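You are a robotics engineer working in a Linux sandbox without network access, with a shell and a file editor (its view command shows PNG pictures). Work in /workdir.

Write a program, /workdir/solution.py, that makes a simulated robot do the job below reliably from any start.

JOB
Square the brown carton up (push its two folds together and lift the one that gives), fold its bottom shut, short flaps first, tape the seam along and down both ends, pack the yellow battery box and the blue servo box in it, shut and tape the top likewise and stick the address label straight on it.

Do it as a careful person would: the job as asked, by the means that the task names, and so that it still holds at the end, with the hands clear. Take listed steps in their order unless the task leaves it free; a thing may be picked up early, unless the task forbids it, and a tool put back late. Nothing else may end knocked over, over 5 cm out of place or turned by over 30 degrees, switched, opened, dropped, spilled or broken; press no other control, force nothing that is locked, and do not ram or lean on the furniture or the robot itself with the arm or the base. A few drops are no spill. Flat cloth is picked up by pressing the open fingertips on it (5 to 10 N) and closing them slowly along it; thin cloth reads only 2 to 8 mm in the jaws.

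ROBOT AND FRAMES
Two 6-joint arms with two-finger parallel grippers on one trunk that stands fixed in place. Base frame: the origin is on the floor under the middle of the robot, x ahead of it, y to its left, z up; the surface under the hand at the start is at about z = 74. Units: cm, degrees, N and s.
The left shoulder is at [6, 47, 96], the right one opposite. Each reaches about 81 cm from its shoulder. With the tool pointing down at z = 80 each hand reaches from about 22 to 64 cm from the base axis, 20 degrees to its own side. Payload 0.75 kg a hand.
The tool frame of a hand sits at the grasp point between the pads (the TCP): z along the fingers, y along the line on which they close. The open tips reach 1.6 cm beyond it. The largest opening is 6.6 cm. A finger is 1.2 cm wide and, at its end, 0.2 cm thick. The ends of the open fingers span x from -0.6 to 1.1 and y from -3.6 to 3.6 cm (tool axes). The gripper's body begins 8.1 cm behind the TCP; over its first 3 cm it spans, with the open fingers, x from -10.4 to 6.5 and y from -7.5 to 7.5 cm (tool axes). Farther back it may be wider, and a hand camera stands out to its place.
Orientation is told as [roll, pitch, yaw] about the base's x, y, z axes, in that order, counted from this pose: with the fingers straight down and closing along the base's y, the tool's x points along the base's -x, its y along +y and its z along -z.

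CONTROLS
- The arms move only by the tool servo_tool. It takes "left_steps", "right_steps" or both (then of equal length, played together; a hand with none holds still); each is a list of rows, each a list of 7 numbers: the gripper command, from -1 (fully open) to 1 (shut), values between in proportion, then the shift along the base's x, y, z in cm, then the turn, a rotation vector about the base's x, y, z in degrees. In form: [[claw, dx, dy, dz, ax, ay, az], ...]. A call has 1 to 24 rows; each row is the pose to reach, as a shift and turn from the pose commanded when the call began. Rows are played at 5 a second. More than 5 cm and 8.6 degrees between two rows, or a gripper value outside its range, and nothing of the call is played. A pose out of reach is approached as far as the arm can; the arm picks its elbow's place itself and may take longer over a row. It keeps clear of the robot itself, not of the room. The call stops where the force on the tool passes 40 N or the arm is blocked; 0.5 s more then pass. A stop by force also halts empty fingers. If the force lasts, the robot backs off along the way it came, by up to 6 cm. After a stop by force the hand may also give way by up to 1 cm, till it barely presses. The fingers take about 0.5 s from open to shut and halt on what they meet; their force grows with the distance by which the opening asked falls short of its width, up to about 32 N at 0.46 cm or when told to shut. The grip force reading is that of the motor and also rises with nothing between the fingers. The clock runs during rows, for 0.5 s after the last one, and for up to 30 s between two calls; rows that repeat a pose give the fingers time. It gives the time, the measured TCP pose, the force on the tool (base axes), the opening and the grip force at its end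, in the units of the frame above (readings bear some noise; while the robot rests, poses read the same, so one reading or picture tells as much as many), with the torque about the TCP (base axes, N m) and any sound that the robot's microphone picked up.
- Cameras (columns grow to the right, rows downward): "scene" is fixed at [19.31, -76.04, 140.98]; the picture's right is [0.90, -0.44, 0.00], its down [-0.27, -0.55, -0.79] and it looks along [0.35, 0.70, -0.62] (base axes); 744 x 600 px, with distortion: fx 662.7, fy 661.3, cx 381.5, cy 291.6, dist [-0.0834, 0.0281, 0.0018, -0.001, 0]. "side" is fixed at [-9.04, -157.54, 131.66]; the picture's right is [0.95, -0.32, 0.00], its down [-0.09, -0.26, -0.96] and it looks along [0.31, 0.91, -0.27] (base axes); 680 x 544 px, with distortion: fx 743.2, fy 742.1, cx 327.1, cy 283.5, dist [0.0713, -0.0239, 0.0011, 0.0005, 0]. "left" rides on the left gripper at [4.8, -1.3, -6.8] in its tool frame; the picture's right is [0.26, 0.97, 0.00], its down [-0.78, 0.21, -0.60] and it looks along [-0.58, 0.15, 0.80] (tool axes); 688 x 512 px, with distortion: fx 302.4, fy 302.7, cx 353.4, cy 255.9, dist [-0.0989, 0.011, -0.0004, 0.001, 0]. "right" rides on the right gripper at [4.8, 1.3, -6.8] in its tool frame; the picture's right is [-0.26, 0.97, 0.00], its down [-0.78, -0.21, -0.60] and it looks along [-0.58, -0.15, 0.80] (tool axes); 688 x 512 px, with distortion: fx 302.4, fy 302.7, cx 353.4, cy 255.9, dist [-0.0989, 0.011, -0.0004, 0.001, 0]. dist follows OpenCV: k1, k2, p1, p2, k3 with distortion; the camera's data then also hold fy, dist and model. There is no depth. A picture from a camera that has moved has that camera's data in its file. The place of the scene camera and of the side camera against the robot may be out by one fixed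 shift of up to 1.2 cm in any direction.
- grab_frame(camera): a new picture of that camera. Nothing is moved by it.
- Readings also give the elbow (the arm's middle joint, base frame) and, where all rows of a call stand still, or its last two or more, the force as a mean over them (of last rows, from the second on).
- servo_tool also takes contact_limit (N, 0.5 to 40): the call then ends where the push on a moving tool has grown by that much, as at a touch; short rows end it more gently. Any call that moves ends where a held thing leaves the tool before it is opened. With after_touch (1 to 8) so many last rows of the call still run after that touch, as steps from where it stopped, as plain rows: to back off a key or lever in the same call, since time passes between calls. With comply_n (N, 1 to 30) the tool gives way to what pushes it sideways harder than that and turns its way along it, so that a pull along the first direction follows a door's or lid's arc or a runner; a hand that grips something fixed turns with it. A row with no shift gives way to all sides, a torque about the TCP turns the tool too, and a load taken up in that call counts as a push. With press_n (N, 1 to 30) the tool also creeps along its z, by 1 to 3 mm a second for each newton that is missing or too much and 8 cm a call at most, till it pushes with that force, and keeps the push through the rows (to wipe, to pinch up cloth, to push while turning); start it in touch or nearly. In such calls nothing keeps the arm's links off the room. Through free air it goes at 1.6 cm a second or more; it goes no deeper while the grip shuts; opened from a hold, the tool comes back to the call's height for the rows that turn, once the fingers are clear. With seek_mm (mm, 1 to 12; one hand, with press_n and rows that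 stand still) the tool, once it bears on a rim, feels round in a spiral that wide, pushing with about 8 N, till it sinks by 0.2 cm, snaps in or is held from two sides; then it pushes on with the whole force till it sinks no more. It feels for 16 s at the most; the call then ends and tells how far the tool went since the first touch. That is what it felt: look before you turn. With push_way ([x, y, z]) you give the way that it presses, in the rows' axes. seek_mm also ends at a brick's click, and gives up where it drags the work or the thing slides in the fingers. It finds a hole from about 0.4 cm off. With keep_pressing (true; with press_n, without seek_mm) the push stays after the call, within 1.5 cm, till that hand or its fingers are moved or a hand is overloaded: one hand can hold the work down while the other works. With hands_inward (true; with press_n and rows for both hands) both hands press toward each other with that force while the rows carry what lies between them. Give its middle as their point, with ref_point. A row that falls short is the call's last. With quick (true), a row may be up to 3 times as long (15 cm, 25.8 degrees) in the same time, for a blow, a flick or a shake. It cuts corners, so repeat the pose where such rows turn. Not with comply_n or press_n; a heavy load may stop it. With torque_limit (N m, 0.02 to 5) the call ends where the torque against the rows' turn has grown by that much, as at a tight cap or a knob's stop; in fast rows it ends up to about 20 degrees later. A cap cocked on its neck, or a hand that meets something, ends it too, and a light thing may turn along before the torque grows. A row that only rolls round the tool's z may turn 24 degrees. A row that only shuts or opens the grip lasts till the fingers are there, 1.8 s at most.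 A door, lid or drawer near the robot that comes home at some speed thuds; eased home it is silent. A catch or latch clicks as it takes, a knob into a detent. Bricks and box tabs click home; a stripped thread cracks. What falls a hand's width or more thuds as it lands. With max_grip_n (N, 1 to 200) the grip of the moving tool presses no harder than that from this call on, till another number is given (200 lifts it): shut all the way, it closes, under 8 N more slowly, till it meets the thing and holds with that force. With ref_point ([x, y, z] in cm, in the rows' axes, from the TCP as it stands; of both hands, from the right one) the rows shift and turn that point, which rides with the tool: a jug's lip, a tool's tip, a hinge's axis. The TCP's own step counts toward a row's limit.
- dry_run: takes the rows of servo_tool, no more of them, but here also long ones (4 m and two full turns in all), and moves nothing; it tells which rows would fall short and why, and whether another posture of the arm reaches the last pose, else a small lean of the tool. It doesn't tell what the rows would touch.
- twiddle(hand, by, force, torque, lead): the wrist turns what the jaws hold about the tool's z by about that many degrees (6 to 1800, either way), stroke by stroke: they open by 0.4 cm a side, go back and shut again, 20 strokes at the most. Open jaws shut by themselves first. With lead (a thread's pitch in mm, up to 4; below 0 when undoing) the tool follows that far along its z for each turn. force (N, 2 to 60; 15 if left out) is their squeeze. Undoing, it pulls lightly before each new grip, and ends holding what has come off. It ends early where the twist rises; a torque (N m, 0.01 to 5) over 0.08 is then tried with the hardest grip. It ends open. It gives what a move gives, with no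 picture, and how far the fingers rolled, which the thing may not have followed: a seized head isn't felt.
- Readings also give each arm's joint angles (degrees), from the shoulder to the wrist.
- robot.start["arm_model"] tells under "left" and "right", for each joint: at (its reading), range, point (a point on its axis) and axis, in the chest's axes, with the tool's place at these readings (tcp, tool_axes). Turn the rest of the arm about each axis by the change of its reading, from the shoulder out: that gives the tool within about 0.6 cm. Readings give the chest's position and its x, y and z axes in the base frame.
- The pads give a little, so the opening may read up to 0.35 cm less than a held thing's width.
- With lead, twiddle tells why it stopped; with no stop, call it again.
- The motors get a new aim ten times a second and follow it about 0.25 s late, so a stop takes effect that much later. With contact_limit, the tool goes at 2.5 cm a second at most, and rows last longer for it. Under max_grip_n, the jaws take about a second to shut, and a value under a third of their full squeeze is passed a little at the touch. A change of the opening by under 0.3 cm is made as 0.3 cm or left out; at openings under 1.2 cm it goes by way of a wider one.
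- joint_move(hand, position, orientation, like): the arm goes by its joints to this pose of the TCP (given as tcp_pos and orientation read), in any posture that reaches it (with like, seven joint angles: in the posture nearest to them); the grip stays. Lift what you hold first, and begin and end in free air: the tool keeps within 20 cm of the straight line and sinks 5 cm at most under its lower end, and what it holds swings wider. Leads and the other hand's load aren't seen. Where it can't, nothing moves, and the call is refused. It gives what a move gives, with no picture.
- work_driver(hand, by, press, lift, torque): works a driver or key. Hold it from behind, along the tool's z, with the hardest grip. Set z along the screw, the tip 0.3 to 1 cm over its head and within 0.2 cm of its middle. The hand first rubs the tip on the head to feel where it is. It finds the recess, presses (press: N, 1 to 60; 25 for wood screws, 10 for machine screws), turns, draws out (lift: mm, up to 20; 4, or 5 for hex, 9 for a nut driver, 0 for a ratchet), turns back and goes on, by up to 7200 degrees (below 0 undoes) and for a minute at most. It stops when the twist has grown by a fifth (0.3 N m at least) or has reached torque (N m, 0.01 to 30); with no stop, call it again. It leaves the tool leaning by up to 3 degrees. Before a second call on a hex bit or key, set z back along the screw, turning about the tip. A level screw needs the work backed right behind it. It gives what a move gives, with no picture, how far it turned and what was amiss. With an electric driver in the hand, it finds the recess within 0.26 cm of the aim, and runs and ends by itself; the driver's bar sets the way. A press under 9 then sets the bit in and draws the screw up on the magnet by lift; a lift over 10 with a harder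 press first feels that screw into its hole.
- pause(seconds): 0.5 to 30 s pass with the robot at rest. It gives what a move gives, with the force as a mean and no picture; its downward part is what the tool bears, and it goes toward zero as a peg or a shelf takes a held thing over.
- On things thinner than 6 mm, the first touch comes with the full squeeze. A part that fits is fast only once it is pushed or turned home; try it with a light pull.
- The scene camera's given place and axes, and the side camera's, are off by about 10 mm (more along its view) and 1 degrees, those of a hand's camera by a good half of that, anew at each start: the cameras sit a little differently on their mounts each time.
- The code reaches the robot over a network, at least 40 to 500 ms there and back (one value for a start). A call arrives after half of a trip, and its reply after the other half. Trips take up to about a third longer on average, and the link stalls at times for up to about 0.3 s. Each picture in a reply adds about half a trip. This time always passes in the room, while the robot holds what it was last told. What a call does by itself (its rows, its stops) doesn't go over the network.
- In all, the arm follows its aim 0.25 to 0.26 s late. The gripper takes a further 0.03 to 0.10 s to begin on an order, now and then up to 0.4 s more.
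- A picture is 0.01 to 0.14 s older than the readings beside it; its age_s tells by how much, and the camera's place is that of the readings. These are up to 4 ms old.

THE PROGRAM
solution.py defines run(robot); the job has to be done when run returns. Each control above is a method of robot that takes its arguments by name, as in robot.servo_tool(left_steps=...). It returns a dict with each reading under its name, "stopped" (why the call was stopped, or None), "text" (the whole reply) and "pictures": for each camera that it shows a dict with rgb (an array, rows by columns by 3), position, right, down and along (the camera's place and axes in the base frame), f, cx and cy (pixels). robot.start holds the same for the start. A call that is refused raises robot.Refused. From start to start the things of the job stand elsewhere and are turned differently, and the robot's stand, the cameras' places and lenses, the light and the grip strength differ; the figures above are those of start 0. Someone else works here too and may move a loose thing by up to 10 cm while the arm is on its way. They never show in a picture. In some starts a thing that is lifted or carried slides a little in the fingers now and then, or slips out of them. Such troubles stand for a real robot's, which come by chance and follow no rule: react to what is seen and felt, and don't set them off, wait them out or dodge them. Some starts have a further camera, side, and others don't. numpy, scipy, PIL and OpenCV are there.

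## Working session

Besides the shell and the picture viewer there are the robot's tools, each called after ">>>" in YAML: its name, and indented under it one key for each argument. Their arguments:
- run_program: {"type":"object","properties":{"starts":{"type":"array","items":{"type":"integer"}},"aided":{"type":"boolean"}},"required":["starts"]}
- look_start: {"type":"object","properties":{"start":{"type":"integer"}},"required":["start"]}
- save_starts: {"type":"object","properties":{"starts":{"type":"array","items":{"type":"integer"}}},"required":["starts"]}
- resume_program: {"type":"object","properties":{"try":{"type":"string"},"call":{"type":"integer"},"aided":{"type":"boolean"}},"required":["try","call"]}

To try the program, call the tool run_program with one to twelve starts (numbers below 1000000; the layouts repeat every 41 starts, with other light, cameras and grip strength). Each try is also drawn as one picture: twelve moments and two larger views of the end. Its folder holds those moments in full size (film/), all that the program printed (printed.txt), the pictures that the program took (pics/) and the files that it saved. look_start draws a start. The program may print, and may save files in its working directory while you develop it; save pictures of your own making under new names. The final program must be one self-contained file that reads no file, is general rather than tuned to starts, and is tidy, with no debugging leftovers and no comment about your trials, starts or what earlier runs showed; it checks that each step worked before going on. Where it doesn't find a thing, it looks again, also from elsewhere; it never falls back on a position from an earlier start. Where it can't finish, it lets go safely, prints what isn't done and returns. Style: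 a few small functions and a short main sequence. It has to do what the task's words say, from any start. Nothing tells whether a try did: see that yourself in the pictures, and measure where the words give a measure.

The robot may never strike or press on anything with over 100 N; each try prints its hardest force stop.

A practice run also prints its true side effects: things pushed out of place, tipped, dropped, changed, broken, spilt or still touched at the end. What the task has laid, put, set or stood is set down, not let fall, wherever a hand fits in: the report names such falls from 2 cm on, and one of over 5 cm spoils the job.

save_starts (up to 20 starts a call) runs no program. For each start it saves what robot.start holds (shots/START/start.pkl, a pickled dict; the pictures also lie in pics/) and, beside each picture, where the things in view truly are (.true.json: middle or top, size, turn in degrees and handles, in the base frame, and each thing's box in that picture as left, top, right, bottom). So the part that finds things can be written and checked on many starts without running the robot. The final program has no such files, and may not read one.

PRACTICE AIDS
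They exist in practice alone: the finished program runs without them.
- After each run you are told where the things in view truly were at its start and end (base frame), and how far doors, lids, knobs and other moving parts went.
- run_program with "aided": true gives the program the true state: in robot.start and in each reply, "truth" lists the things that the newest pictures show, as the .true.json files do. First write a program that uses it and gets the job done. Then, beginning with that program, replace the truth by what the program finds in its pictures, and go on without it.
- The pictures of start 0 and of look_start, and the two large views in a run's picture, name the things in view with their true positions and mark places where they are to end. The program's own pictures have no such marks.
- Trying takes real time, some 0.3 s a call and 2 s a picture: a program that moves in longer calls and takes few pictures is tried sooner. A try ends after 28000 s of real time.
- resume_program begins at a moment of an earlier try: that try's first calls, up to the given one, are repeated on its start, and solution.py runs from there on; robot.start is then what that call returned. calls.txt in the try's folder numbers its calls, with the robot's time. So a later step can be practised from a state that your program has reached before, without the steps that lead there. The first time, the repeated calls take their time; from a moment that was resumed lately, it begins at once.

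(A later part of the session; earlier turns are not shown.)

```bash
cd /workdir; ls; wc -l src/*
```

```text
b.sh
ba.py
ba2.py
ba3.py
cam.py
crop.py
dev.py
e.py
e_flip.py
fit.py
gun.py
k2.py
k3.py
kin.py
l.sh
lay.py
lay2.py
lib.py
mont.py
o.py
off.py
old
pick_survey.py
pics
runs
shots
solution.py
src
start0
summ.py
t.py
t10.py
t2.py
t3.py
t4.py
t5.py
t6.py
t7.py
t8.py
t9.py
tp.py
v
  299 src/a_base.py
  213 src/b_sight.py
  114 src/c_fit.py
  101 src/d_things.py
  194 src/e_clear.py
   95 src/z_dev.py
 1016 total
```

```bash
cd /workdir; cat src/a_base.py src/b_sight.py
```

```text
"""Sets up a flat carton, tapes its bottom, packs two boxes, tapes its top and sticks the label on.

Lengths are in cm, angles in degrees. A hand's pose is the point between its fingertips and its tool axes.
"""
import itertools

import cv2
import numpy as np
from scipy import ndimage
from scipy.optimize import least_squares
from scipy.spatial.transform import Rotation

X, Y, UP = np.eye(3)
DOWN = np.diag([-1.0, 1.0, -1.0])       # tool axes with the fingers straight down
FLIP = np.diag([-1.0, -1.0, 1.0])       # half a roll of the hand
OPEN, SHUT = 6.6, 0.0                   # openings of the fingers
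TABLE = 74.0
TIP = 1.6                               # from the TCP to the fingertips
FRICTION = np.array([0.25, 1.0, 0.6, 0, 0.3, 0])    # by how much each joint trails its command
JOINT_MIN = np.array([-175, -104, 16, -175, -105, -175])
JOINT_MAX = np.array([175, 70, 178, 175, 126, 175])
FINGER = np.array([[-0.6, 0, 0], [1.1, 0, 0], [-0.6, 0.4, 0], [1.1, 0.4, 0],       # from its inner face
                   [3.2, 0, -7], [-3.2, 0, -7], [3.2, 1.9, -7], [-3.2, 1.9, -7]])
PALM = np.array([[x, y, z] for x, half, z in ((1.5, 7.5, -9.7), (-1.5, 7.5, -9.7), (6.5, 2.5, -8.2), (-10.4, 2.1, -11),
                                              (-7, 2.1, -9.7), (0, 3, -21)) for y in (-half, 0, half)])


class Trouble(Exception):
    """A step did not work."""


# ---------------------------------------------------------------- geometry

def unit(v):
    v = np.asarray(v, float)
    return v / np.linalg.norm(v)


def spin(vector):
    """The rotation matrix of a rotation vector."""
    return cv2.Rodrigues(np.radians(np.asarray(vector, float)))[0]


def turn(axis, angle):
    return spin(unit(axis) * angle)


def rotvec(R):
    return np.degrees(Rotation.from_matrix(R).as_rotvec())


def wrap(angle, period=360):
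    return (angle + period / 2) % period - period / 2


def heading(angle):
    return turn(UP, angle) @ X


def bearing(v):
    return np.degrees(np.arctan2(v[1], v[0]))


def point(xy, z):
    return np.array([xy[0], xy[1], z], float)


def tool(z, y):
    """Tool axes with the fingers along z, closing along y."""
    z = unit(z)
    y = unit(np.asarray(y, float) - z * np.dot(y, z))
    return np.column_stack([np.cross(y, z), y, z])


def slant(way, dip):
    """Tool axes with the fingers pointing that way and dipped below the level, the camera underneath."""
    return tool(np.cos(np.radians(dip)) * unit(way) - np.sin(np.radians(dip)) * UP, np.cross(UP, way))


def hand_points(p, R, opening=OPEN):
    """Points on the outside of a hand."""
    finger = np.concatenate([a + np.linspace(0, 1, 6)[:, None] * (b - a)
                             for a, b in zip(FINGER[[1, 0, 3, 2]], FINGER[4:])]) + opening / 2 * Y
    return p + np.concatenate([finger, finger * [1, -1, 1], PALM]) @ R.T


class Frame:
    """A place on the table, with the axes u (its heading) and v (to the left of that)."""

    def __init__(self, pose):
        self.pose = np.array(pose, float)
        self.u, self.v = heading(pose[2]), heading(pose[2] + 90)

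    def at(self, u, v, height):
        return point(self.pose, TABLE + height) + u * self.u + v * self.v

    def local(self, points):
        return (points - self.at(0, 0, 0)) @ np.column_stack([self.u, self.v, UP])


# ---------------------------------------------------------------- the arms

class Arm:
    """One arm: its kinematics, where it truly is (p, R), and where it was last sent (aim, aim_R)."""

    def __init__(self, side):
        self.side = side
        self.mirror = np.array([1, 1, 1, 1, 1, 1] if side == 'right' else [-1, 1, 1, -1, 1, -1])
        self.shoulder = np.array([6, -47 * self.mirror[0], 96.0])
        self.offset = np.zeros(6)       # true joint angles less the readings
        self.mount = np.zeros(6)        # shift and turn of the hand camera on its mount
        self.grip = OPEN

    def forward(self, q):
        a = q * self.mirror
        upper = spin(a[0] * UP) @ spin(a[1] * Y)
        fore = upper @ spin(a[2] * Y)
        R = fore @ spin(a[3] * UP) @ spin(a[4] * Y) @ spin(a[5] * UP)
        return self.shoulder + upper @ [5.95, 0, 30] + 30 * fore[:, 2] + (20 + TIP) * R[:, 2], R

    def joints(self, p, R, near=None):
        """The joint angles for a pose, or None beyond reach."""
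        w = p - (20 + TIP) * R[:, 2] - self.shoulder
        waist, r, upper = bearing(w), np.hypot(w[0], w[1]), np.hypot(5.95, 30)
        c = (w @ w - upper ** 2 - 900) / (60 * upper)
        if abs(c) > 1:
            return None
        bend, crank = np.arccos(c), np.arctan2(5.95, 30)
        lift = np.degrees(np.arctan2(r, w[2]) - np.arctan2(30 * np.sin(bend), upper + 30 * np.cos(bend)) - crank)
        elbow = np.degrees(bend + crank)
        M = (spin(waist * UP) @ spin((lift + elbow) * Y)).T @ R
        pitch = np.degrees(np.arccos(np.clip(M[2, 2], -1, 1)))
        q = np.array([waist, lift, elbow, bearing(M[:, 2]), pitch, bearing(M[2] * [-1, 1, 1])])
        both = [wrap(q) * self.mirror, wrap(q + [0, 0, 0, 180, -2 * pitch, 180]) * self.mirror]
        return both[0] if near is None else min(both, key=lambda s: np.abs(s - near).sum())

    def slack(self, p, R):
        """How far the nearest joint is from its end at this pose; below 0 it is out of reach."""
        q = self.joints(p, R)
        return -99.0 if q is None else min(np.min(q - JOINT_MIN), np.min(JOINT_MAX - q))

    def arc(self, start, end, n):
        """Poses at which each joint turns evenly, with the arm raised where the hand would swing low."""
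        t = np.linspace(0, 1, n + 1)[:, None]
        for rise in range(0, 25, 3):
            poses = [self.forward(q) for q in start + t * (end - start) - rise * np.sin(np.pi * t) * np.eye(6)[1]]
            lowest = np.array([hand_points(p, R)[:, 2].min() for p, R in poses])
            if lowest.min() > min(lowest[0], lowest[-1], 95) - 0.7:
                break
        return poses[1:]

    def true_pose(self, q, p, R, offset):
        """Where a pose that is read at these joint angles truly is."""
        (p0, R0), (p1, R1) = self.forward(q), self.forward(q + offset)
        return p + p1 - p0, R1 @ R0.T @ R

    def read(self, reply):
        r = {k[len(self.side) + 1:]: v for k, v in reply.items() if k.startswith(self.side + '_')}
        R = Rotation.from_euler('xyz', r['orientation'], degrees=True).as_matrix() @ DOWN
        self.q = np.delete(np.array(r['joint angles'], float), 2)
        self.reading = (self.q, np.array(r['tcp_pos']) + TIP * R[:, 2], R)
        self.p, self.R = self.true_pose(*self.reading, self.offset)
        self.force = np.array(r.get('mean force', r['force']), float)
        self.width = r['width']

    def rest(self):
        """After a stop, aim and command are where the hand is."""
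        self.aim, self.aim_R = self.p, self.R
        self.told, self.told_R = self.reading[1:]
        self.lead = np.zeros(6)

    def trim(self):
        """In free air, the next move makes up for what the hand misses its aim by."""
        self.told = self.told + self.p - self.aim
        self.told_R = self.R @ self.aim_R.T @ self.told_R

    def commands(self, path, lead):
        """What to tell the arm for a path: less the joints' offsets, and ahead by what friction holds back."""
        out, last = [], self.joints(self.aim, self.aim_R, self.q)
        last = self.q + self.offset if last is None else last
        for p, R, grip in path:
            q = self.joints(p, R, last)
            if q is None:
                raise Trouble(f'the {self.side} hand cannot reach {np.round(p)}')
            if lead:
                self.lead = np.clip(self.lead + 8 * FRICTION * (q - last), -FRICTION, FRICTION)
            out.append((*self.forward(q - self.offset + self.lead), grip))
            last = q
        return out

    def rows(self, commands):
        """Rows for servo_tool, counted from what the arm was last told."""
        tcp, R0 = self.told - TIP * self.told_R[:, 2], self.told_R
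        self.told, self.told_R = commands[-1][:2]
        return [[float(v) for v in (1 - 2 * grip / OPEN, *(p - TIP * R[:, 2] - tcp), *rotvec(R @ R0.T))]
                for p, R, grip in commands]


def interpolate(starts, goals, step, sweep):
    """For each arm, evenly spaced poses from its start through its goals; the arms pass their goals together."""
    paths, now = {arm: [] for arm in goals}, starts
    for k in range(max(map(len, goals.values()))):
        to = {}
        for arm, stops in goals.items():
            stop = tuple(stops[min(k, len(stops) - 1)]) + (None,) * 3
            to[arm] = [old if new is None else new for old, new in zip(now[arm], stop)]
        turns = {arm: rotvec(to[arm][1] @ now[arm][1].T) for arm in goals}
        need = max(max(np.linalg.norm(to[arm][0] - now[arm][0]) / step, np.linalg.norm(turns[arm]) / sweep)
                   for arm in goals)
        for t in np.linspace(0, 1, max(1, int(np.ceil(need - 1e-6))) + 1)[1:]:
            for arm in goals:
                (p, R, _), (p1, _, grip) = now[arm], to[arm]
                paths[arm].append((p + t * (p1 - p), spin(t * turns[arm]) @ R, grip))
        now = to
    return paths


class Bot:
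    """Moves both arms, in true coordinates."""

    def __init__(self, robot):
        self.robot = robot
        self.places = {}        # where things were last seen
        self.L, self.R = self.arms = Arm('left'), Arm('right')
        self.note(robot.start)
        for arm in self.arms:
            arm.rest()

    def note(self, reply):
        self.reply = reply
        for arm in self.arms:
            arm.read(reply)

    def pause(self, seconds=0.5):
        self.note(self.robot.pause(seconds=seconds))

    def play(self, paths, free=False, lead=True, **options):
        """Plays a path for each arm. Gives the reason of a stop, or None."""
        feels = 'press_n' in options
        commands = {arm: arm.commands(path, lead and not feels) for arm, path in paths.items()}
        commands = interpolate({arm: (arm.told, arm.told_R, arm.grip) for arm in paths}, commands, 4.5, 8)
        for arm, path in paths.items():
            arm.aim, arm.aim_R, arm.grip = path[-1]
        for i in range(0, max(map(len, commands.values())), 24):
            rows = {arm.side + '_steps': arm.rows(c[i:i + 24]) for arm, c in commands.items()}
            self.note(self.robot.servo_tool(**rows, **options))
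            why = self.reply['stopped'] or ('out of reach' if 'out of reach' in self.reply['text'] else None)
            if why or feels:
                for arm in paths:
                    arm.rest()
            if why:
                return why
        if free:
            for arm in paths:
                arm.trim()
        return None

    def go(self, goals, step=2.5, sweep=5.5, **options):
        """Straight moves through goals = {arm: [(p, R, grip), ...]}; what is None or left out stays."""
        starts = {arm: (arm.aim, arm.aim_R, arm.grip) for arm in goals}
        return self.play(interpolate(starts, goals, step, sweep), **options)

    def move(self, arm, p=None, R=None, grip=None, **options):
        return self.go({arm: [(p, R, grip)]}, **options)

    def check(self, why):
        if why:
            raise Trouble(f'a move was cut short ({why})')

    def travel(self, goals):
        """A move through free air to goals = {arm: (p, R, grip)}."""
        ends = {arm: (arm.q + arm.offset, arm.joints(p, R)) for arm, (p, R, _) in goals.items()}
        if any(q is None for _, q in ends.values()):
            raise Trouble('a pose is out of reach')
        n = int(max(np.abs(q1 - q0) @ [1.5, 1.5, 1.2, 0.7, 0.7, 0.7] for q0, q1 in ends.values()) / 6) + 3
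        self.check(self.play({arm: [(p, R, goals[arm][2]) for p, R in arm.arc(*ends[arm], n)] for arm in goals},
                             free=True))

    def reach(self, goals, **options):
        """A straight move through free air that ends exactly at its goals."""
        self.check(self.go(goals, free=True, **options))
        for _ in range(2):
            off = [arm for arm in goals if np.linalg.norm(arm.aim - arm.p) > 0.2]
            if off:
                self.check(self.go({arm: [()] for arm in off}, free=True))

    def bear(self, arm, force, way=-UP, most=4.0):
        """The hand goes on along the way until it pushes with that force."""
        gone = 0
        while gone == 0 or force + arm.force @ way > 0.5:
            step = np.clip((force + arm.force @ way) / 12, 0.3, 0.8)
            gone += step
            if gone > most:
                raise Trouble('the hand meets nothing to press on')
            self.check(self.move(arm, arm.aim + step * way, step=0.5))

    def grip(self, arm, opening, force=200):
        self.check(self.play({arm: [(arm.aim, arm.aim_R, opening)] * 6}, max_grip_n=force))
        return arm.width


# ---------------------------------------------------------------- the hand cameras

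CAMERA = np.array([4.8, 1.3, -8.4])         # the right hand's, from the fingertips; the left one's is mirrored
SIGHT = np.array([-0.38, -0.12, 0.92])      # the way in which it sees past the fingers best
ASIDE = {'left': [28, 42, 104], 'right': [30, -56, 102]}
SURVEY = {      # joint angles from which the cameras see the table with the wrists set very differently
    'left': [[7, -19, 140, 74, 40, 104], [9, 10, 93, 35, 96, -12], [40, 30, 74, 41, 89, 1],
             [32, 40, 48, 45, 94, 100], [59, 5, 93, -1, 56, 101], [47, 33, 54, -10, 79, -99],
             [70, 10, 110, -69, 42, -112]],
    'right': [[-35, -19, 136, 63, 68, 84], [-17, 10, 107, 55, 80, 95], [35, -10, 137, 79, 39, 18],
              [31, 29, 72, 31, 90, 14], [40, 31, 53, -17, 99, -110], [54, 30, 75, -52, 93, -121],
              [41, -29, 139, -56, 66, -53]]}


class View:
    """A picture from a hand camera: projects points and casts rays in the base frame."""

    def __init__(self, picture, arm):
        self.arm, self.reading, self.width = arm, arm.reading, arm.width
        self.rgb = np.ascontiguousarray(picture['rgb'])
        self.K = np.array([[picture['f'], 0, picture['cx']], [0, picture.get('fy', picture['f']), picture['cy']],
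                           [0, 0, 1.0]])
        self.dist = np.array(picture.get('dist', np.zeros(5)), float)
        u, _, vt = np.linalg.svd(np.column_stack([picture['right'], picture['down'], picture['along']]))
        _, p, R = arm.reading
        self.in_hand = R.T @ (picture['position'] - p), R.T @ u @ vt
        self.place()

    def place(self):
        """Puts the camera where the arm's calibration says it is."""
        p, R = self.hand = self.arm.true_pose(*self.reading, self.arm.offset)
        self.p = p + R @ (self.in_hand[0] + self.arm.mount[:3])
        self.R = R @ spin(self.arm.mount[3:]) @ self.in_hand[1]
        self.cache = {}

    def project(self, points):
        c = (points - self.p) @ self.R
        x, y = (np.clip(c[..., k] / np.maximum(c[..., 2], 1e-3), -1.7, 1.7) for k in (0, 1))
        k1, k2, p1, p2, k3 = self.dist
        r2 = np.minimum(x * x + y * y, 3.0)
        k = 1 + r2 * (k1 + r2 * (k2 + r2 * k3))
        bent = x * k + 2 * p1 * x * y + p2 * (r2 + 2 * x * x), y * k + p1 * (r2 + 2 * y * y) + 2 * p2 * x * y
        return np.stack(bent, -1) * self.K[[0, 1], [0, 1]] + self.K[:2, 2]

    def rays(self, pixels):
        """In the camera's axes."""
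        flat = cv2.undistortPointsIter(np.reshape(pixels, (-1, 1, 2)).astype(float), self.K, self.dist, None, None,
                                       (cv2.TERM_CRITERIA_COUNT, 25, 0))[:, 0]
        return np.column_stack([flat, np.ones(len(flat))])

    def sample(self, image, points):
        """The image's values where the points are seen; zero outside the picture."""
        pixels = self.project(points).astype(np.float32)
        rows = pixels.reshape(-1, pixels.shape[-2], 2)
        values = np.concatenate([cv2.remap(image, part, None, cv2.INTER_LINEAR)
                                 for part in np.array_split(rows, len(rows) // 30000 + 1)])
        return values.reshape(pixels.shape[:-1] + image.shape[2:])

    def clear(self):
        """A mask of the picture without its rim and the hand's own fingers."""
        if 'clear' not in self.cache:
            mask = np.ones(self.rgb.shape[:2], np.float32)
            for side in (-1, 1):
                outline = (FINGER + self.width / 2 * Y) * [1, side, 1]
                pixels = self.project(self.hand[0] + outline @ self.hand[1].T)
                pixels = np.concatenate([pixels, pixels[-4:] + [side * 150, 400], pixels[-4:] + [0, 400]])
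                cv2.fillConvexPoly(mask, cv2.convexHull(pixels.astype(np.int32)), 0)
            self.cache['clear'] = cv2.erode(mask, np.ones((11, 11)), borderValue=0)
        return self.cache['clear']

    def sees(self, points):
        return self.sample(self.clear(), points) > 0.99

    def edges(self, blur):
        if blur not in self.cache:
            self.cache[blur] = edge_field(self.rgb, self.clear(), blur)
        return self.cache[blur]


def grid(low, high, z, per_cm):
    """Level points in rows of y and columns of x."""
    x, y = np.meshgrid(*(np.arange(a, b, 1 / per_cm) for a, b in zip(low, high)))
    return np.stack([x, y, np.full_like(x, z)], -1)


def table_features(view):
    """Places, rays and descriptors of the features in a view, found as if seen from straight above."""
    low, per_cm = np.array([18, -60]), 11
    points = grid(low, [72, 32], TABLE, per_cm)
    steep = np.linalg.norm(points - view.p, axis=-1) < 1.8 * (view.p[2] - TABLE)
    mask = cv2.erode((view.sees(points) & steep).astype(np.uint8), np.ones((7, 7)))
    image = view.sample(view.rgb[..., 2] // 2 + view.rgb[..., 1] // 2, points)
    found, descriptors = cv2.SIFT_create(contrastThreshold=0.006).detectAndCompute(image, mask)
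    best = np.argsort([-f.response for f in found])[:2500]
    places = np.array([point(low + np.array(found[k].pt) / per_cm - 0.25 / per_cm, TABLE) for k in best])
    return places, view.rays(view.project(places)), descriptors[best]


def matched_rays(views):
    """For features that look alike in two views: the views' numbers, the rays, and whether they fit a plane."""
    features, out = [table_features(v) for v in views], []
    for (i, a), (j, b) in itertools.combinations(enumerate(features), 2):
        pairs = np.array([(m.queryIdx, m.trainIdx) for m, other in cv2.BFMatcher().knnMatch(a[2], b[2], k=2)
                          if m.distance < 0.85 * other.distance], int).reshape(-1, 2)
        pairs = pairs[np.linalg.norm(a[0][pairs[:, 0]] - b[0][pairs[:, 1]], axis=1) < 10]
        if len(pairs) >= 10:
            good = cv2.findHomography(a[0][pairs[:, 0], :2], b[0][pairs[:, 1], :2], cv2.RANSAC, 0.3)[1].ravel()
            out += [(i, j, a[1][m], b[1][n], bool(g) and good.sum() >= 12) for (m, n), g in zip(pairs, good)]
    return [np.array(column) for column in zip(*out)]


def calibrate(arms, views):
    """Finds the joints' offsets and the cameras' mounts at which all views agree. Gives what is left of the error."""
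    first, second, first_ray, second_ray, use = matched_rays(views)
    spread = np.tile([1, 0.25, 0.25, 3, 3, 3, 0.7, 0.7, 0.9, 0.5, 0.5, 0.5], 2)

    def meeting(x):
        """How far each two rays miss each other, how high over the table they meet, and at what angle."""
        for arm, part in zip(arms, x.reshape(2, 2, 6)):
            arm.offset, arm.mount = part
        for v in views:
            v.place()
        places, axes = np.array([v.p for v in views]), np.array([v.R for v in views])
        ways = [np.einsum('nij,nj->ni', axes[k], ray) for k, ray in ((first, first_ray), (second, second_ray))]
        slopes = [w[:, :2] / w[:, 2:] for w in ways]
        hits = [places[k, :2] + s * (TABLE - places[k, 2:]) for k, s in zip((first, second), slopes)]
        gap, parallax = hits[0] - hits[1], slopes[0] - slopes[1]
        angle = np.linalg.norm(parallax, axis=1)
        return ((gap[:, 0] * parallax[:, 1] - gap[:, 1] * parallax[:, 0]) / angle,
                -(gap * parallax).sum(1) / angle ** 2, angle)

    def errors(x, noise, use, level):
        miss, height, angle = meeting(x)
        e = np.concatenate([miss[use], (height * angle)[level]]) / noise
        return np.concatenate([np.sign(e) * np.sqrt(np.log1p(e * e)) * 0.5, x / spread])

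    x, level = np.zeros(24), np.zeros_like(use)
    for noise in (1.0, 0.2, 0.1, 0.07, 0.07):
        x = least_squares(errors, x, args=(noise, use, level), x_scale=spread, max_nfev=10).x
        miss, height, angle = meeting(x)
        if noise < 1:
            use = (np.abs(miss) < 0.3) & (height > -1.5) & (height < 12)
            heights = np.arange(-1.5, 1.5, 0.02)
            density = np.exp(-((height[use & (angle > 0.3), None] - heights) / 0.15) ** 2).sum(0)
            peaks = (density == ndimage.maximum_filter1d(density, 31)) & (density > 0.35 * density.max())
            level = use & (np.abs(height - heights[peaks][0]) < 0.2 + 0.05 / angle) & (angle > 0.2)
    print('CAL', use.sum(), level.sum(), np.bincount(np.r_[first[use], second[use]]), np.median(np.abs(miss[use])).round(3), heights[peaks], '\n', x.reshape(2, 12))  #DEV
    return np.median(np.abs(miss[use]))


def photo(bot, arm):
    return View(bot.robot.grab_frame(camera=arm.side)['pictures'][arm.side], arm)


def look(bot, arm, target, distance, *sights):
    """Pictures of the target from that distance, looking about along each sight. The hand starts high and empty."""
    views, mirror = [], np.array([1, arm.mirror[0], 1])
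    for sight in sights or [-UP]:
        options = []
        for lean, roll in itertools.product((0, 0.2, 0.4, 0.7), range(0, 360, 20)):
            way = unit(unit(sight) + lean * heading(bearing(target - arm.shoulder)))
            R = turn(way, roll) @ tool(way, Y) @ tool(SIGHT * mirror, Y).T
            p = target - distance * way - R @ (CAMERA * mirror)
            q, hand = arm.joints(p, R), hand_points(p, R)
            if arm.slack(p, R) > 6 and q[4] > 15 and abs(q[3]) < 100 and 20 < hand[:, 0].min() < hand[:, 0].max() < 60:
                options.append((np.abs(q - arm.q).sum() + 500 * lean, p, R))
        if options:
            _, p, R = min(options, key=lambda o: o[0])
            bot.travel({arm: (p, R, OPEN)})
            bot.pause()
            views.append(photo(bot, arm))
    if not views:
        raise Trouble('there is no place to look from')
    keep('look', views)  #DEV
    return views


def rise(bot, *arms, height=95):
    """The hands go straight up, drawing in where they have to."""
    goals = {}
    for arm in arms:
        p = point(arm.aim, max(arm.aim[2], height))
        while arm.slack(p, arm.aim_R) < -90:
            p = p - heading(bearing(p - arm.shoulder))
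        goals[arm] = [(p,)]
    bot.check(bot.go(goals, free=True))


def stand_aside(bot, *arms):
    """The hands rise and go to the sides."""
    rise(bot, *arms)
    bot.travel({arm: (np.array(ASIDE[arm.side], float), DOWN, OPEN) for arm in arms})


def survey(bot):
    """Looks over the table with both hands, and calibrates them on what they see."""
    views = []
    stand_aside(bot, *bot.arms)
    for arm in bot.arms:
        for q in SURVEY[arm.side]:
            bot.travel({arm: (*arm.forward(np.array(q, float)), OPEN)})
            bot.pause()
            views.append(photo(bot, arm))
        stand_aside(bot, arm)
    keep('survey', views)  #DEV
    if calibrate(bot.arms, views) > 0.1:
        raise Trouble('the hand cameras do not agree')
    for arm in bot.arms:
        arm.read(bot.reply)
        arm.rest()
    return views
```

```bash
cd /workdir; cat src/c_fit.py src/d_things.py
```

```text
# ---------------------------------------------------------------- fitting shapes to pictures

def edge_field(rgb, clear, blur):
    """Where a picture has edges and which way they run: the cosine and sine of twice their normal's angle."""
    image = cv2.GaussianBlur(np.log(rgb.astype(np.float32) + 15), (0, 0), 0.8)
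    dy, dx = np.gradient(image, axis=(0, 1))
    energy = cv2.GaussianBlur((dx * dx + dy * dy).mean(2), (0, 0), 1.6) + 0.009 ** 2
    field = np.stack([(dx * dx - dy * dy).mean(2), (2 * dx * dy).mean(2)], -1) * (clear / energy)[..., None]
    return cv2.GaussianBlur(field, (0, 0), blur) * np.float32(np.sqrt(1 + blur ** 2 / 2))


def hidden(eye, points, faces):
    """Which points the faces (parallelograms) hide from the eye."""
    a, b = faces[:, 1] - faces[:, 0], faces[:, 3] - faces[:, 0]
    frames = np.linalg.inv(np.stack([a, b, np.cross(a, b) / np.linalg.norm(np.cross(a, b), axis=1)[:, None]], -1))
    e = np.einsum('fij,fj->fi', frames, eye - faces[:, 0])
    p = np.einsum('fij,nfj->nfi', frames, points[:, None] - faces[:, 0])
    t = e[:, 2] / (e[:, 2] - p[..., 2] + 1e-9)
    hit = e[:, :2] + t[..., None] * (p[..., :2] - e[:, :2])
    return ((t > 0) & (t < 0.998) & (hit > 0).all(-1) & (hit < 1).all(-1)).any(1)


def agreement(views, shape, guess, spacing):
    """A function that tells how well the shape's edges lie on the views' edges, for many poses near the guess."""
    faces = shape(guess[None])[0]
    ends = np.roll(faces, -1, 1).reshape(-1, 3)
    counts = np.round(np.linalg.norm(ends - faces.reshape(-1, 3), axis=1) / spacing).astype(int)
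    edge = np.repeat(np.arange(len(counts)), counts)
    part = np.concatenate([(np.arange(n) + 0.5) / max(n, 1) for n in counts])[:, None]

    def marks(x):
        faces = shape(x)
        a, b = (f.reshape(len(x), -1, 3)[:, edge] for f in (faces, np.roll(faces, -1, 2)))
        return (a + part * (b - a)).astype(np.float32), (b - a).astype(np.float32)

    points = marks(guess[None])[0][0]
    shown = [v.sees(points) & ~hidden(v.p, points, faces) for v in views]

    def score(x, blur):
        points, ways = marks(x)
        total = np.zeros(len(x))
        for v, seen in zip(views, shown):
            if seen.any():
                here = v.project(points[:, seen])
                dx, dy = np.moveaxis(v.project(points[:, seen] + 0.02 * ways[:, seen]) - here, -1, 0)
                field = cv2.remap(v.edges(blur), here.astype(np.float32), None, cv2.INTER_LINEAR)
                total += ((field[..., 0] * (dy * dy - dx * dx) - field[..., 1] * 2 * dx * dy)
                          / (dx * dx + dy * dy + 1e-9)).sum(1)
        return total / max(np.sum(shown), 20)

    return score


def fit(views, shape, guess, spread, tries=1200, spacing=1.5):
    """The pose near the guess at which the shape fits the views best, and how well it fits."""
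    random, guess, spread = np.random.default_rng(0), np.array(guess, float), np.array(spread, float)
    crowd = guess + spread * random.normal(size=(tries, len(guess)))
    for blur, rounds in ((5, 5), (2, 6), (0.6, 6)):
        score = agreement(views, shape, crowd[:20].mean(0) if blur < 5 else guess, spacing)
        for _ in range(rounds):
            crowd = crowd[np.argsort(-score(crowd, blur))[:40]]
            a, b, c = crowd[random.integers(0, 40, (3, 200))]
            steps = spread * random.normal(size=a.shape) * (random.random(a.shape) < 0.4) * 0.1 * blur
            crowd = np.concatenate([crowd, a + 0.6 * (b - c) + steps * random.random((200, 1))])
    scores = score(crowd, 0.6)
    return crowd[scores.argmax()], scores.max()


def placed(faces, x):
    """Faces put on the table at the places and turns x[:, :3]."""
    c, s = (f(np.radians(x[:, 2]))[:, None, None] for f in (np.cos, np.sin))
    along, across, up = np.moveaxis(faces + np.zeros((len(x), 1, 1, 1)), -1, 0)
    return np.stack([x[:, 0, None, None] + c * along - s * across, x[:, 1, None, None] + s * along + c * across,
                     TABLE + up], -1)


def face(corner, a, b):
    corner, a, b = np.broadcast_arrays(corner, a, b)
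    return np.stack([corner, corner + a, corner + a + b, corner + b], -2)


def block(size, middle=(0, 0), foot=0.0):
    """The top and the sides of a block."""
    a, b, c = np.diag(size)
    low = point(middle, foot) - (a + b) / 2
    return np.array([face(low + c, a, b), face(low, a, c), face(low + b, a, c), face(low, b, c), face(low + a, b, c)])


def mosaic(views, images, points):
    """The views' images at the points, blended so that the steepest views count most."""
    weights = np.array([v.sees(points) * ((v.p[2] - points[..., 2]) / np.linalg.norm(points - v.p, axis=-1)) ** 4
                        for v in views])
    values = np.array([v.sample(image, points) for v, image in zip(views, images)])
    return np.einsum('vij,vij...->ij...', weights / (weights.sum(0) + 0.02), values)


class Plan:
    """The table from straight above, pieced together from views at one height; shapes are fitted to it roughly."""
    low, high, per_cm, p = np.array([16, -86]), np.array([76, 38]), 4, np.array([45, 0, 1e4])

    def __init__(self, views, height):
        self.views, self.points = views, grid(self.low, self.high, TABLE + height, self.per_cm)
        self.rgb = mosaic(views, [cv2.GaussianBlur(v.rgb, (0, 0), 1) for v in views], self.points)

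    def project(self, points):
        return (points[..., :2] - self.low) * self.per_cm

    def sees(self, points):
        return np.ones(points.shape[:-1], bool)

    def edges(self, blur):
        return edge_field(self.rgb, 1.0, blur).astype(np.float32)


# ---------------------------------------------------------------- the things

CARD, FLAP = 0.35, 7.0
LENGTH, WIDTH, HEIGHT = 20.0, 14.0, 9.1         # inside the carton
BOXES = {'yellow': (11.0, 3.5, 3.5), 'blue': (7.0, 4.8, 2.8)}


def tube(corner_angle, upper, lower=None):
    """The carton's faces about its middle, its length along x. Flaps go round from the one at -y, 0 is straight."""
    a = np.radians(corner_angle)
    side = np.column_stack([np.cos(a), np.sin(a), 0 * a])
    corner, faces = -LENGTH / 2 * X - WIDTH / 2 * side, []
    for k, way in enumerate((X + 0 * side, side, -X + 0 * side, -side)):
        length, half = (WIDTH, HEIGHT / 2 - CARD) if k % 2 else (LENGTH, HEIGHT / 2)
        out = np.cross(way, UP)
        faces.append(face(corner + CARD * out - half * UP, length * way, 2 * half * UP))
        for end, flaps in ((UP, upper), (-UP, lower)):
            if flaps is not None:
                c, s = (f(np.radians(flaps))[..., k, None] for f in (np.cos, np.sin))
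                faces.append(face(corner + 0.3 * way + half * end + CARD * (c * out + s * end),
                                  (length - 0.6) * way, FLAP * (c * end - s * out)))
        corner = corner + length * way
    return np.stack(faces, 1)


def lying_carton(x, near_flap=0.0):
    """x: the middle of the long wall that is on the table, its heading, and the corner angle."""
    a = np.radians(x[:, 3])[:, None, None]
    along, up, across = np.moveaxis(tube(x[:, 3], np.zeros(4), np.array([0, 0, near_flap, 0])), -1, 0)
    return placed(np.stack([along + WIDTH / 2 * np.cos(a), across, up + WIDTH / 2 * np.sin(a) + CARD], -1), x)


def ring(middle, radius, height):
    corners = [point(middle, height) + radius * heading(a) for a in range(0, 361, 24)]
    return np.array([face(a, b - a, 0.02 * unit(np.cross(UP, b - a))) for a, b in zip(corners, corners[1:])])


HANDLE, HUB = block((12.4, 2.2, 3.2), (-9.0, -1.7), 1.3), ring((3.3, 0.9), 3.75, 5.5)
GUN = np.concatenate([HANDLE, HUB, ring((3.3, 0.9), 5.3, 5.4)])
LABEL = block((7.6, 11.4, 7.5))[:1]
FEEDER = np.concatenate([LABEL, block((11.8, 10.9, 7.4), (0, 2.95))])


def tint(view, colour):
    """How much each pixel has that colour, from 0 to 1."""
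    r, g, b = np.moveaxis(np.log(cv2.GaussianBlur(view.rgb, (0, 0), 1).astype(np.float32) + 8), -1, 0)
    lead = {'yellow': g - b - 1.6 * np.abs(r - g) - 0.3, 'blue': b - r - 0.4, 'red': r - 2 * g + b - 0.3}[colour]
    return np.clip(lead / 0.15, 0, 1) * (view.rgb.max(2) > 45)


def spots(views, colour, outlines, turns):
    """The two likeliest poses at which these level outlines are filled with that colour."""
    points = grid(Plan.low, Plan.high, TABLE + outlines[0][0, 2], 3)
    plan, scores = mosaic(views, [tint(v, colour) for v in views], points).astype(np.float32), []
    for angle in turns:
        inside = np.zeros((121, 121), np.float32)
        for outline in outlines:
            cv2.fillConvexPoly(inside, np.round(60 + 3 * outline @ turn(UP, angle).T)[:, :2].astype(np.int32), 1)
        around = cv2.dilate(inside, np.ones((9, 9))) - inside
        scores.append(cv2.filter2D(plan, -1, inside / inside.sum() - 0.5 * around / around.sum(),
                                   borderType=cv2.BORDER_CONSTANT))
    scores, out = np.array(scores), []
    while len(out) < 2 and scores.max() > 0.25:
        k, i, j = np.unravel_index(scores.argmax(), scores.shape)
        out.append((*points[i, j, :2], turns[k]))
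        scores[:, np.linalg.norm(points - points[i, j], axis=-1) < 7] = 0
    return out


def best_fit(views, faces, guesses):
    """The pose at which these faces fit best, tried from each guess; None where none fits well."""
    fits = [fit(views, lambda x: placed(faces, x), guess, (0.6, 0.6, 6), 600, 0.8) for guess in guesses]
    print('   fits', *[f'{x} {s:.2f}' for x, s in fits])  #DEV
    pose, score = max(fits, key=lambda f: f[1], default=(None, 0))
    return pose if score > 0.55 else None


def find_box(views, colour, foot=0.0):
    faces = block(BOXES[colour], foot=foot)
    return best_fit(views, faces, spots(views, colour, faces[:1], range(0, 180, 10)))


def find_gun(views):
    return best_fit(views, GUN, spots(views, 'red', [HANDLE[0], HUB[:, 0]], range(-60, 61, 5)))


def find_label(views):
    rough = fit([Plan(views, 7.5)], lambda x: placed(FEEDER[:2], x), (56, 12, -90), (5, 8, 14), 12000)[0]
    return best_fit(views, FEEDER, [rough])


def find_flat_carton(views):
    def shape(x):
        return lying_carton(np.column_stack([x, np.full(len(x), 2.0)]))

    rough = fit([Plan(views, 1)], shape, (40, -9, -90), (7, 8, 28), 20000)[0]
    pose, score = fit(views, shape, rough, (0.4, 0.4, 1.5), 300)
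    print('   carton', rough, pose, score)  #DEV
    return pose if score > 0.5 else None
```

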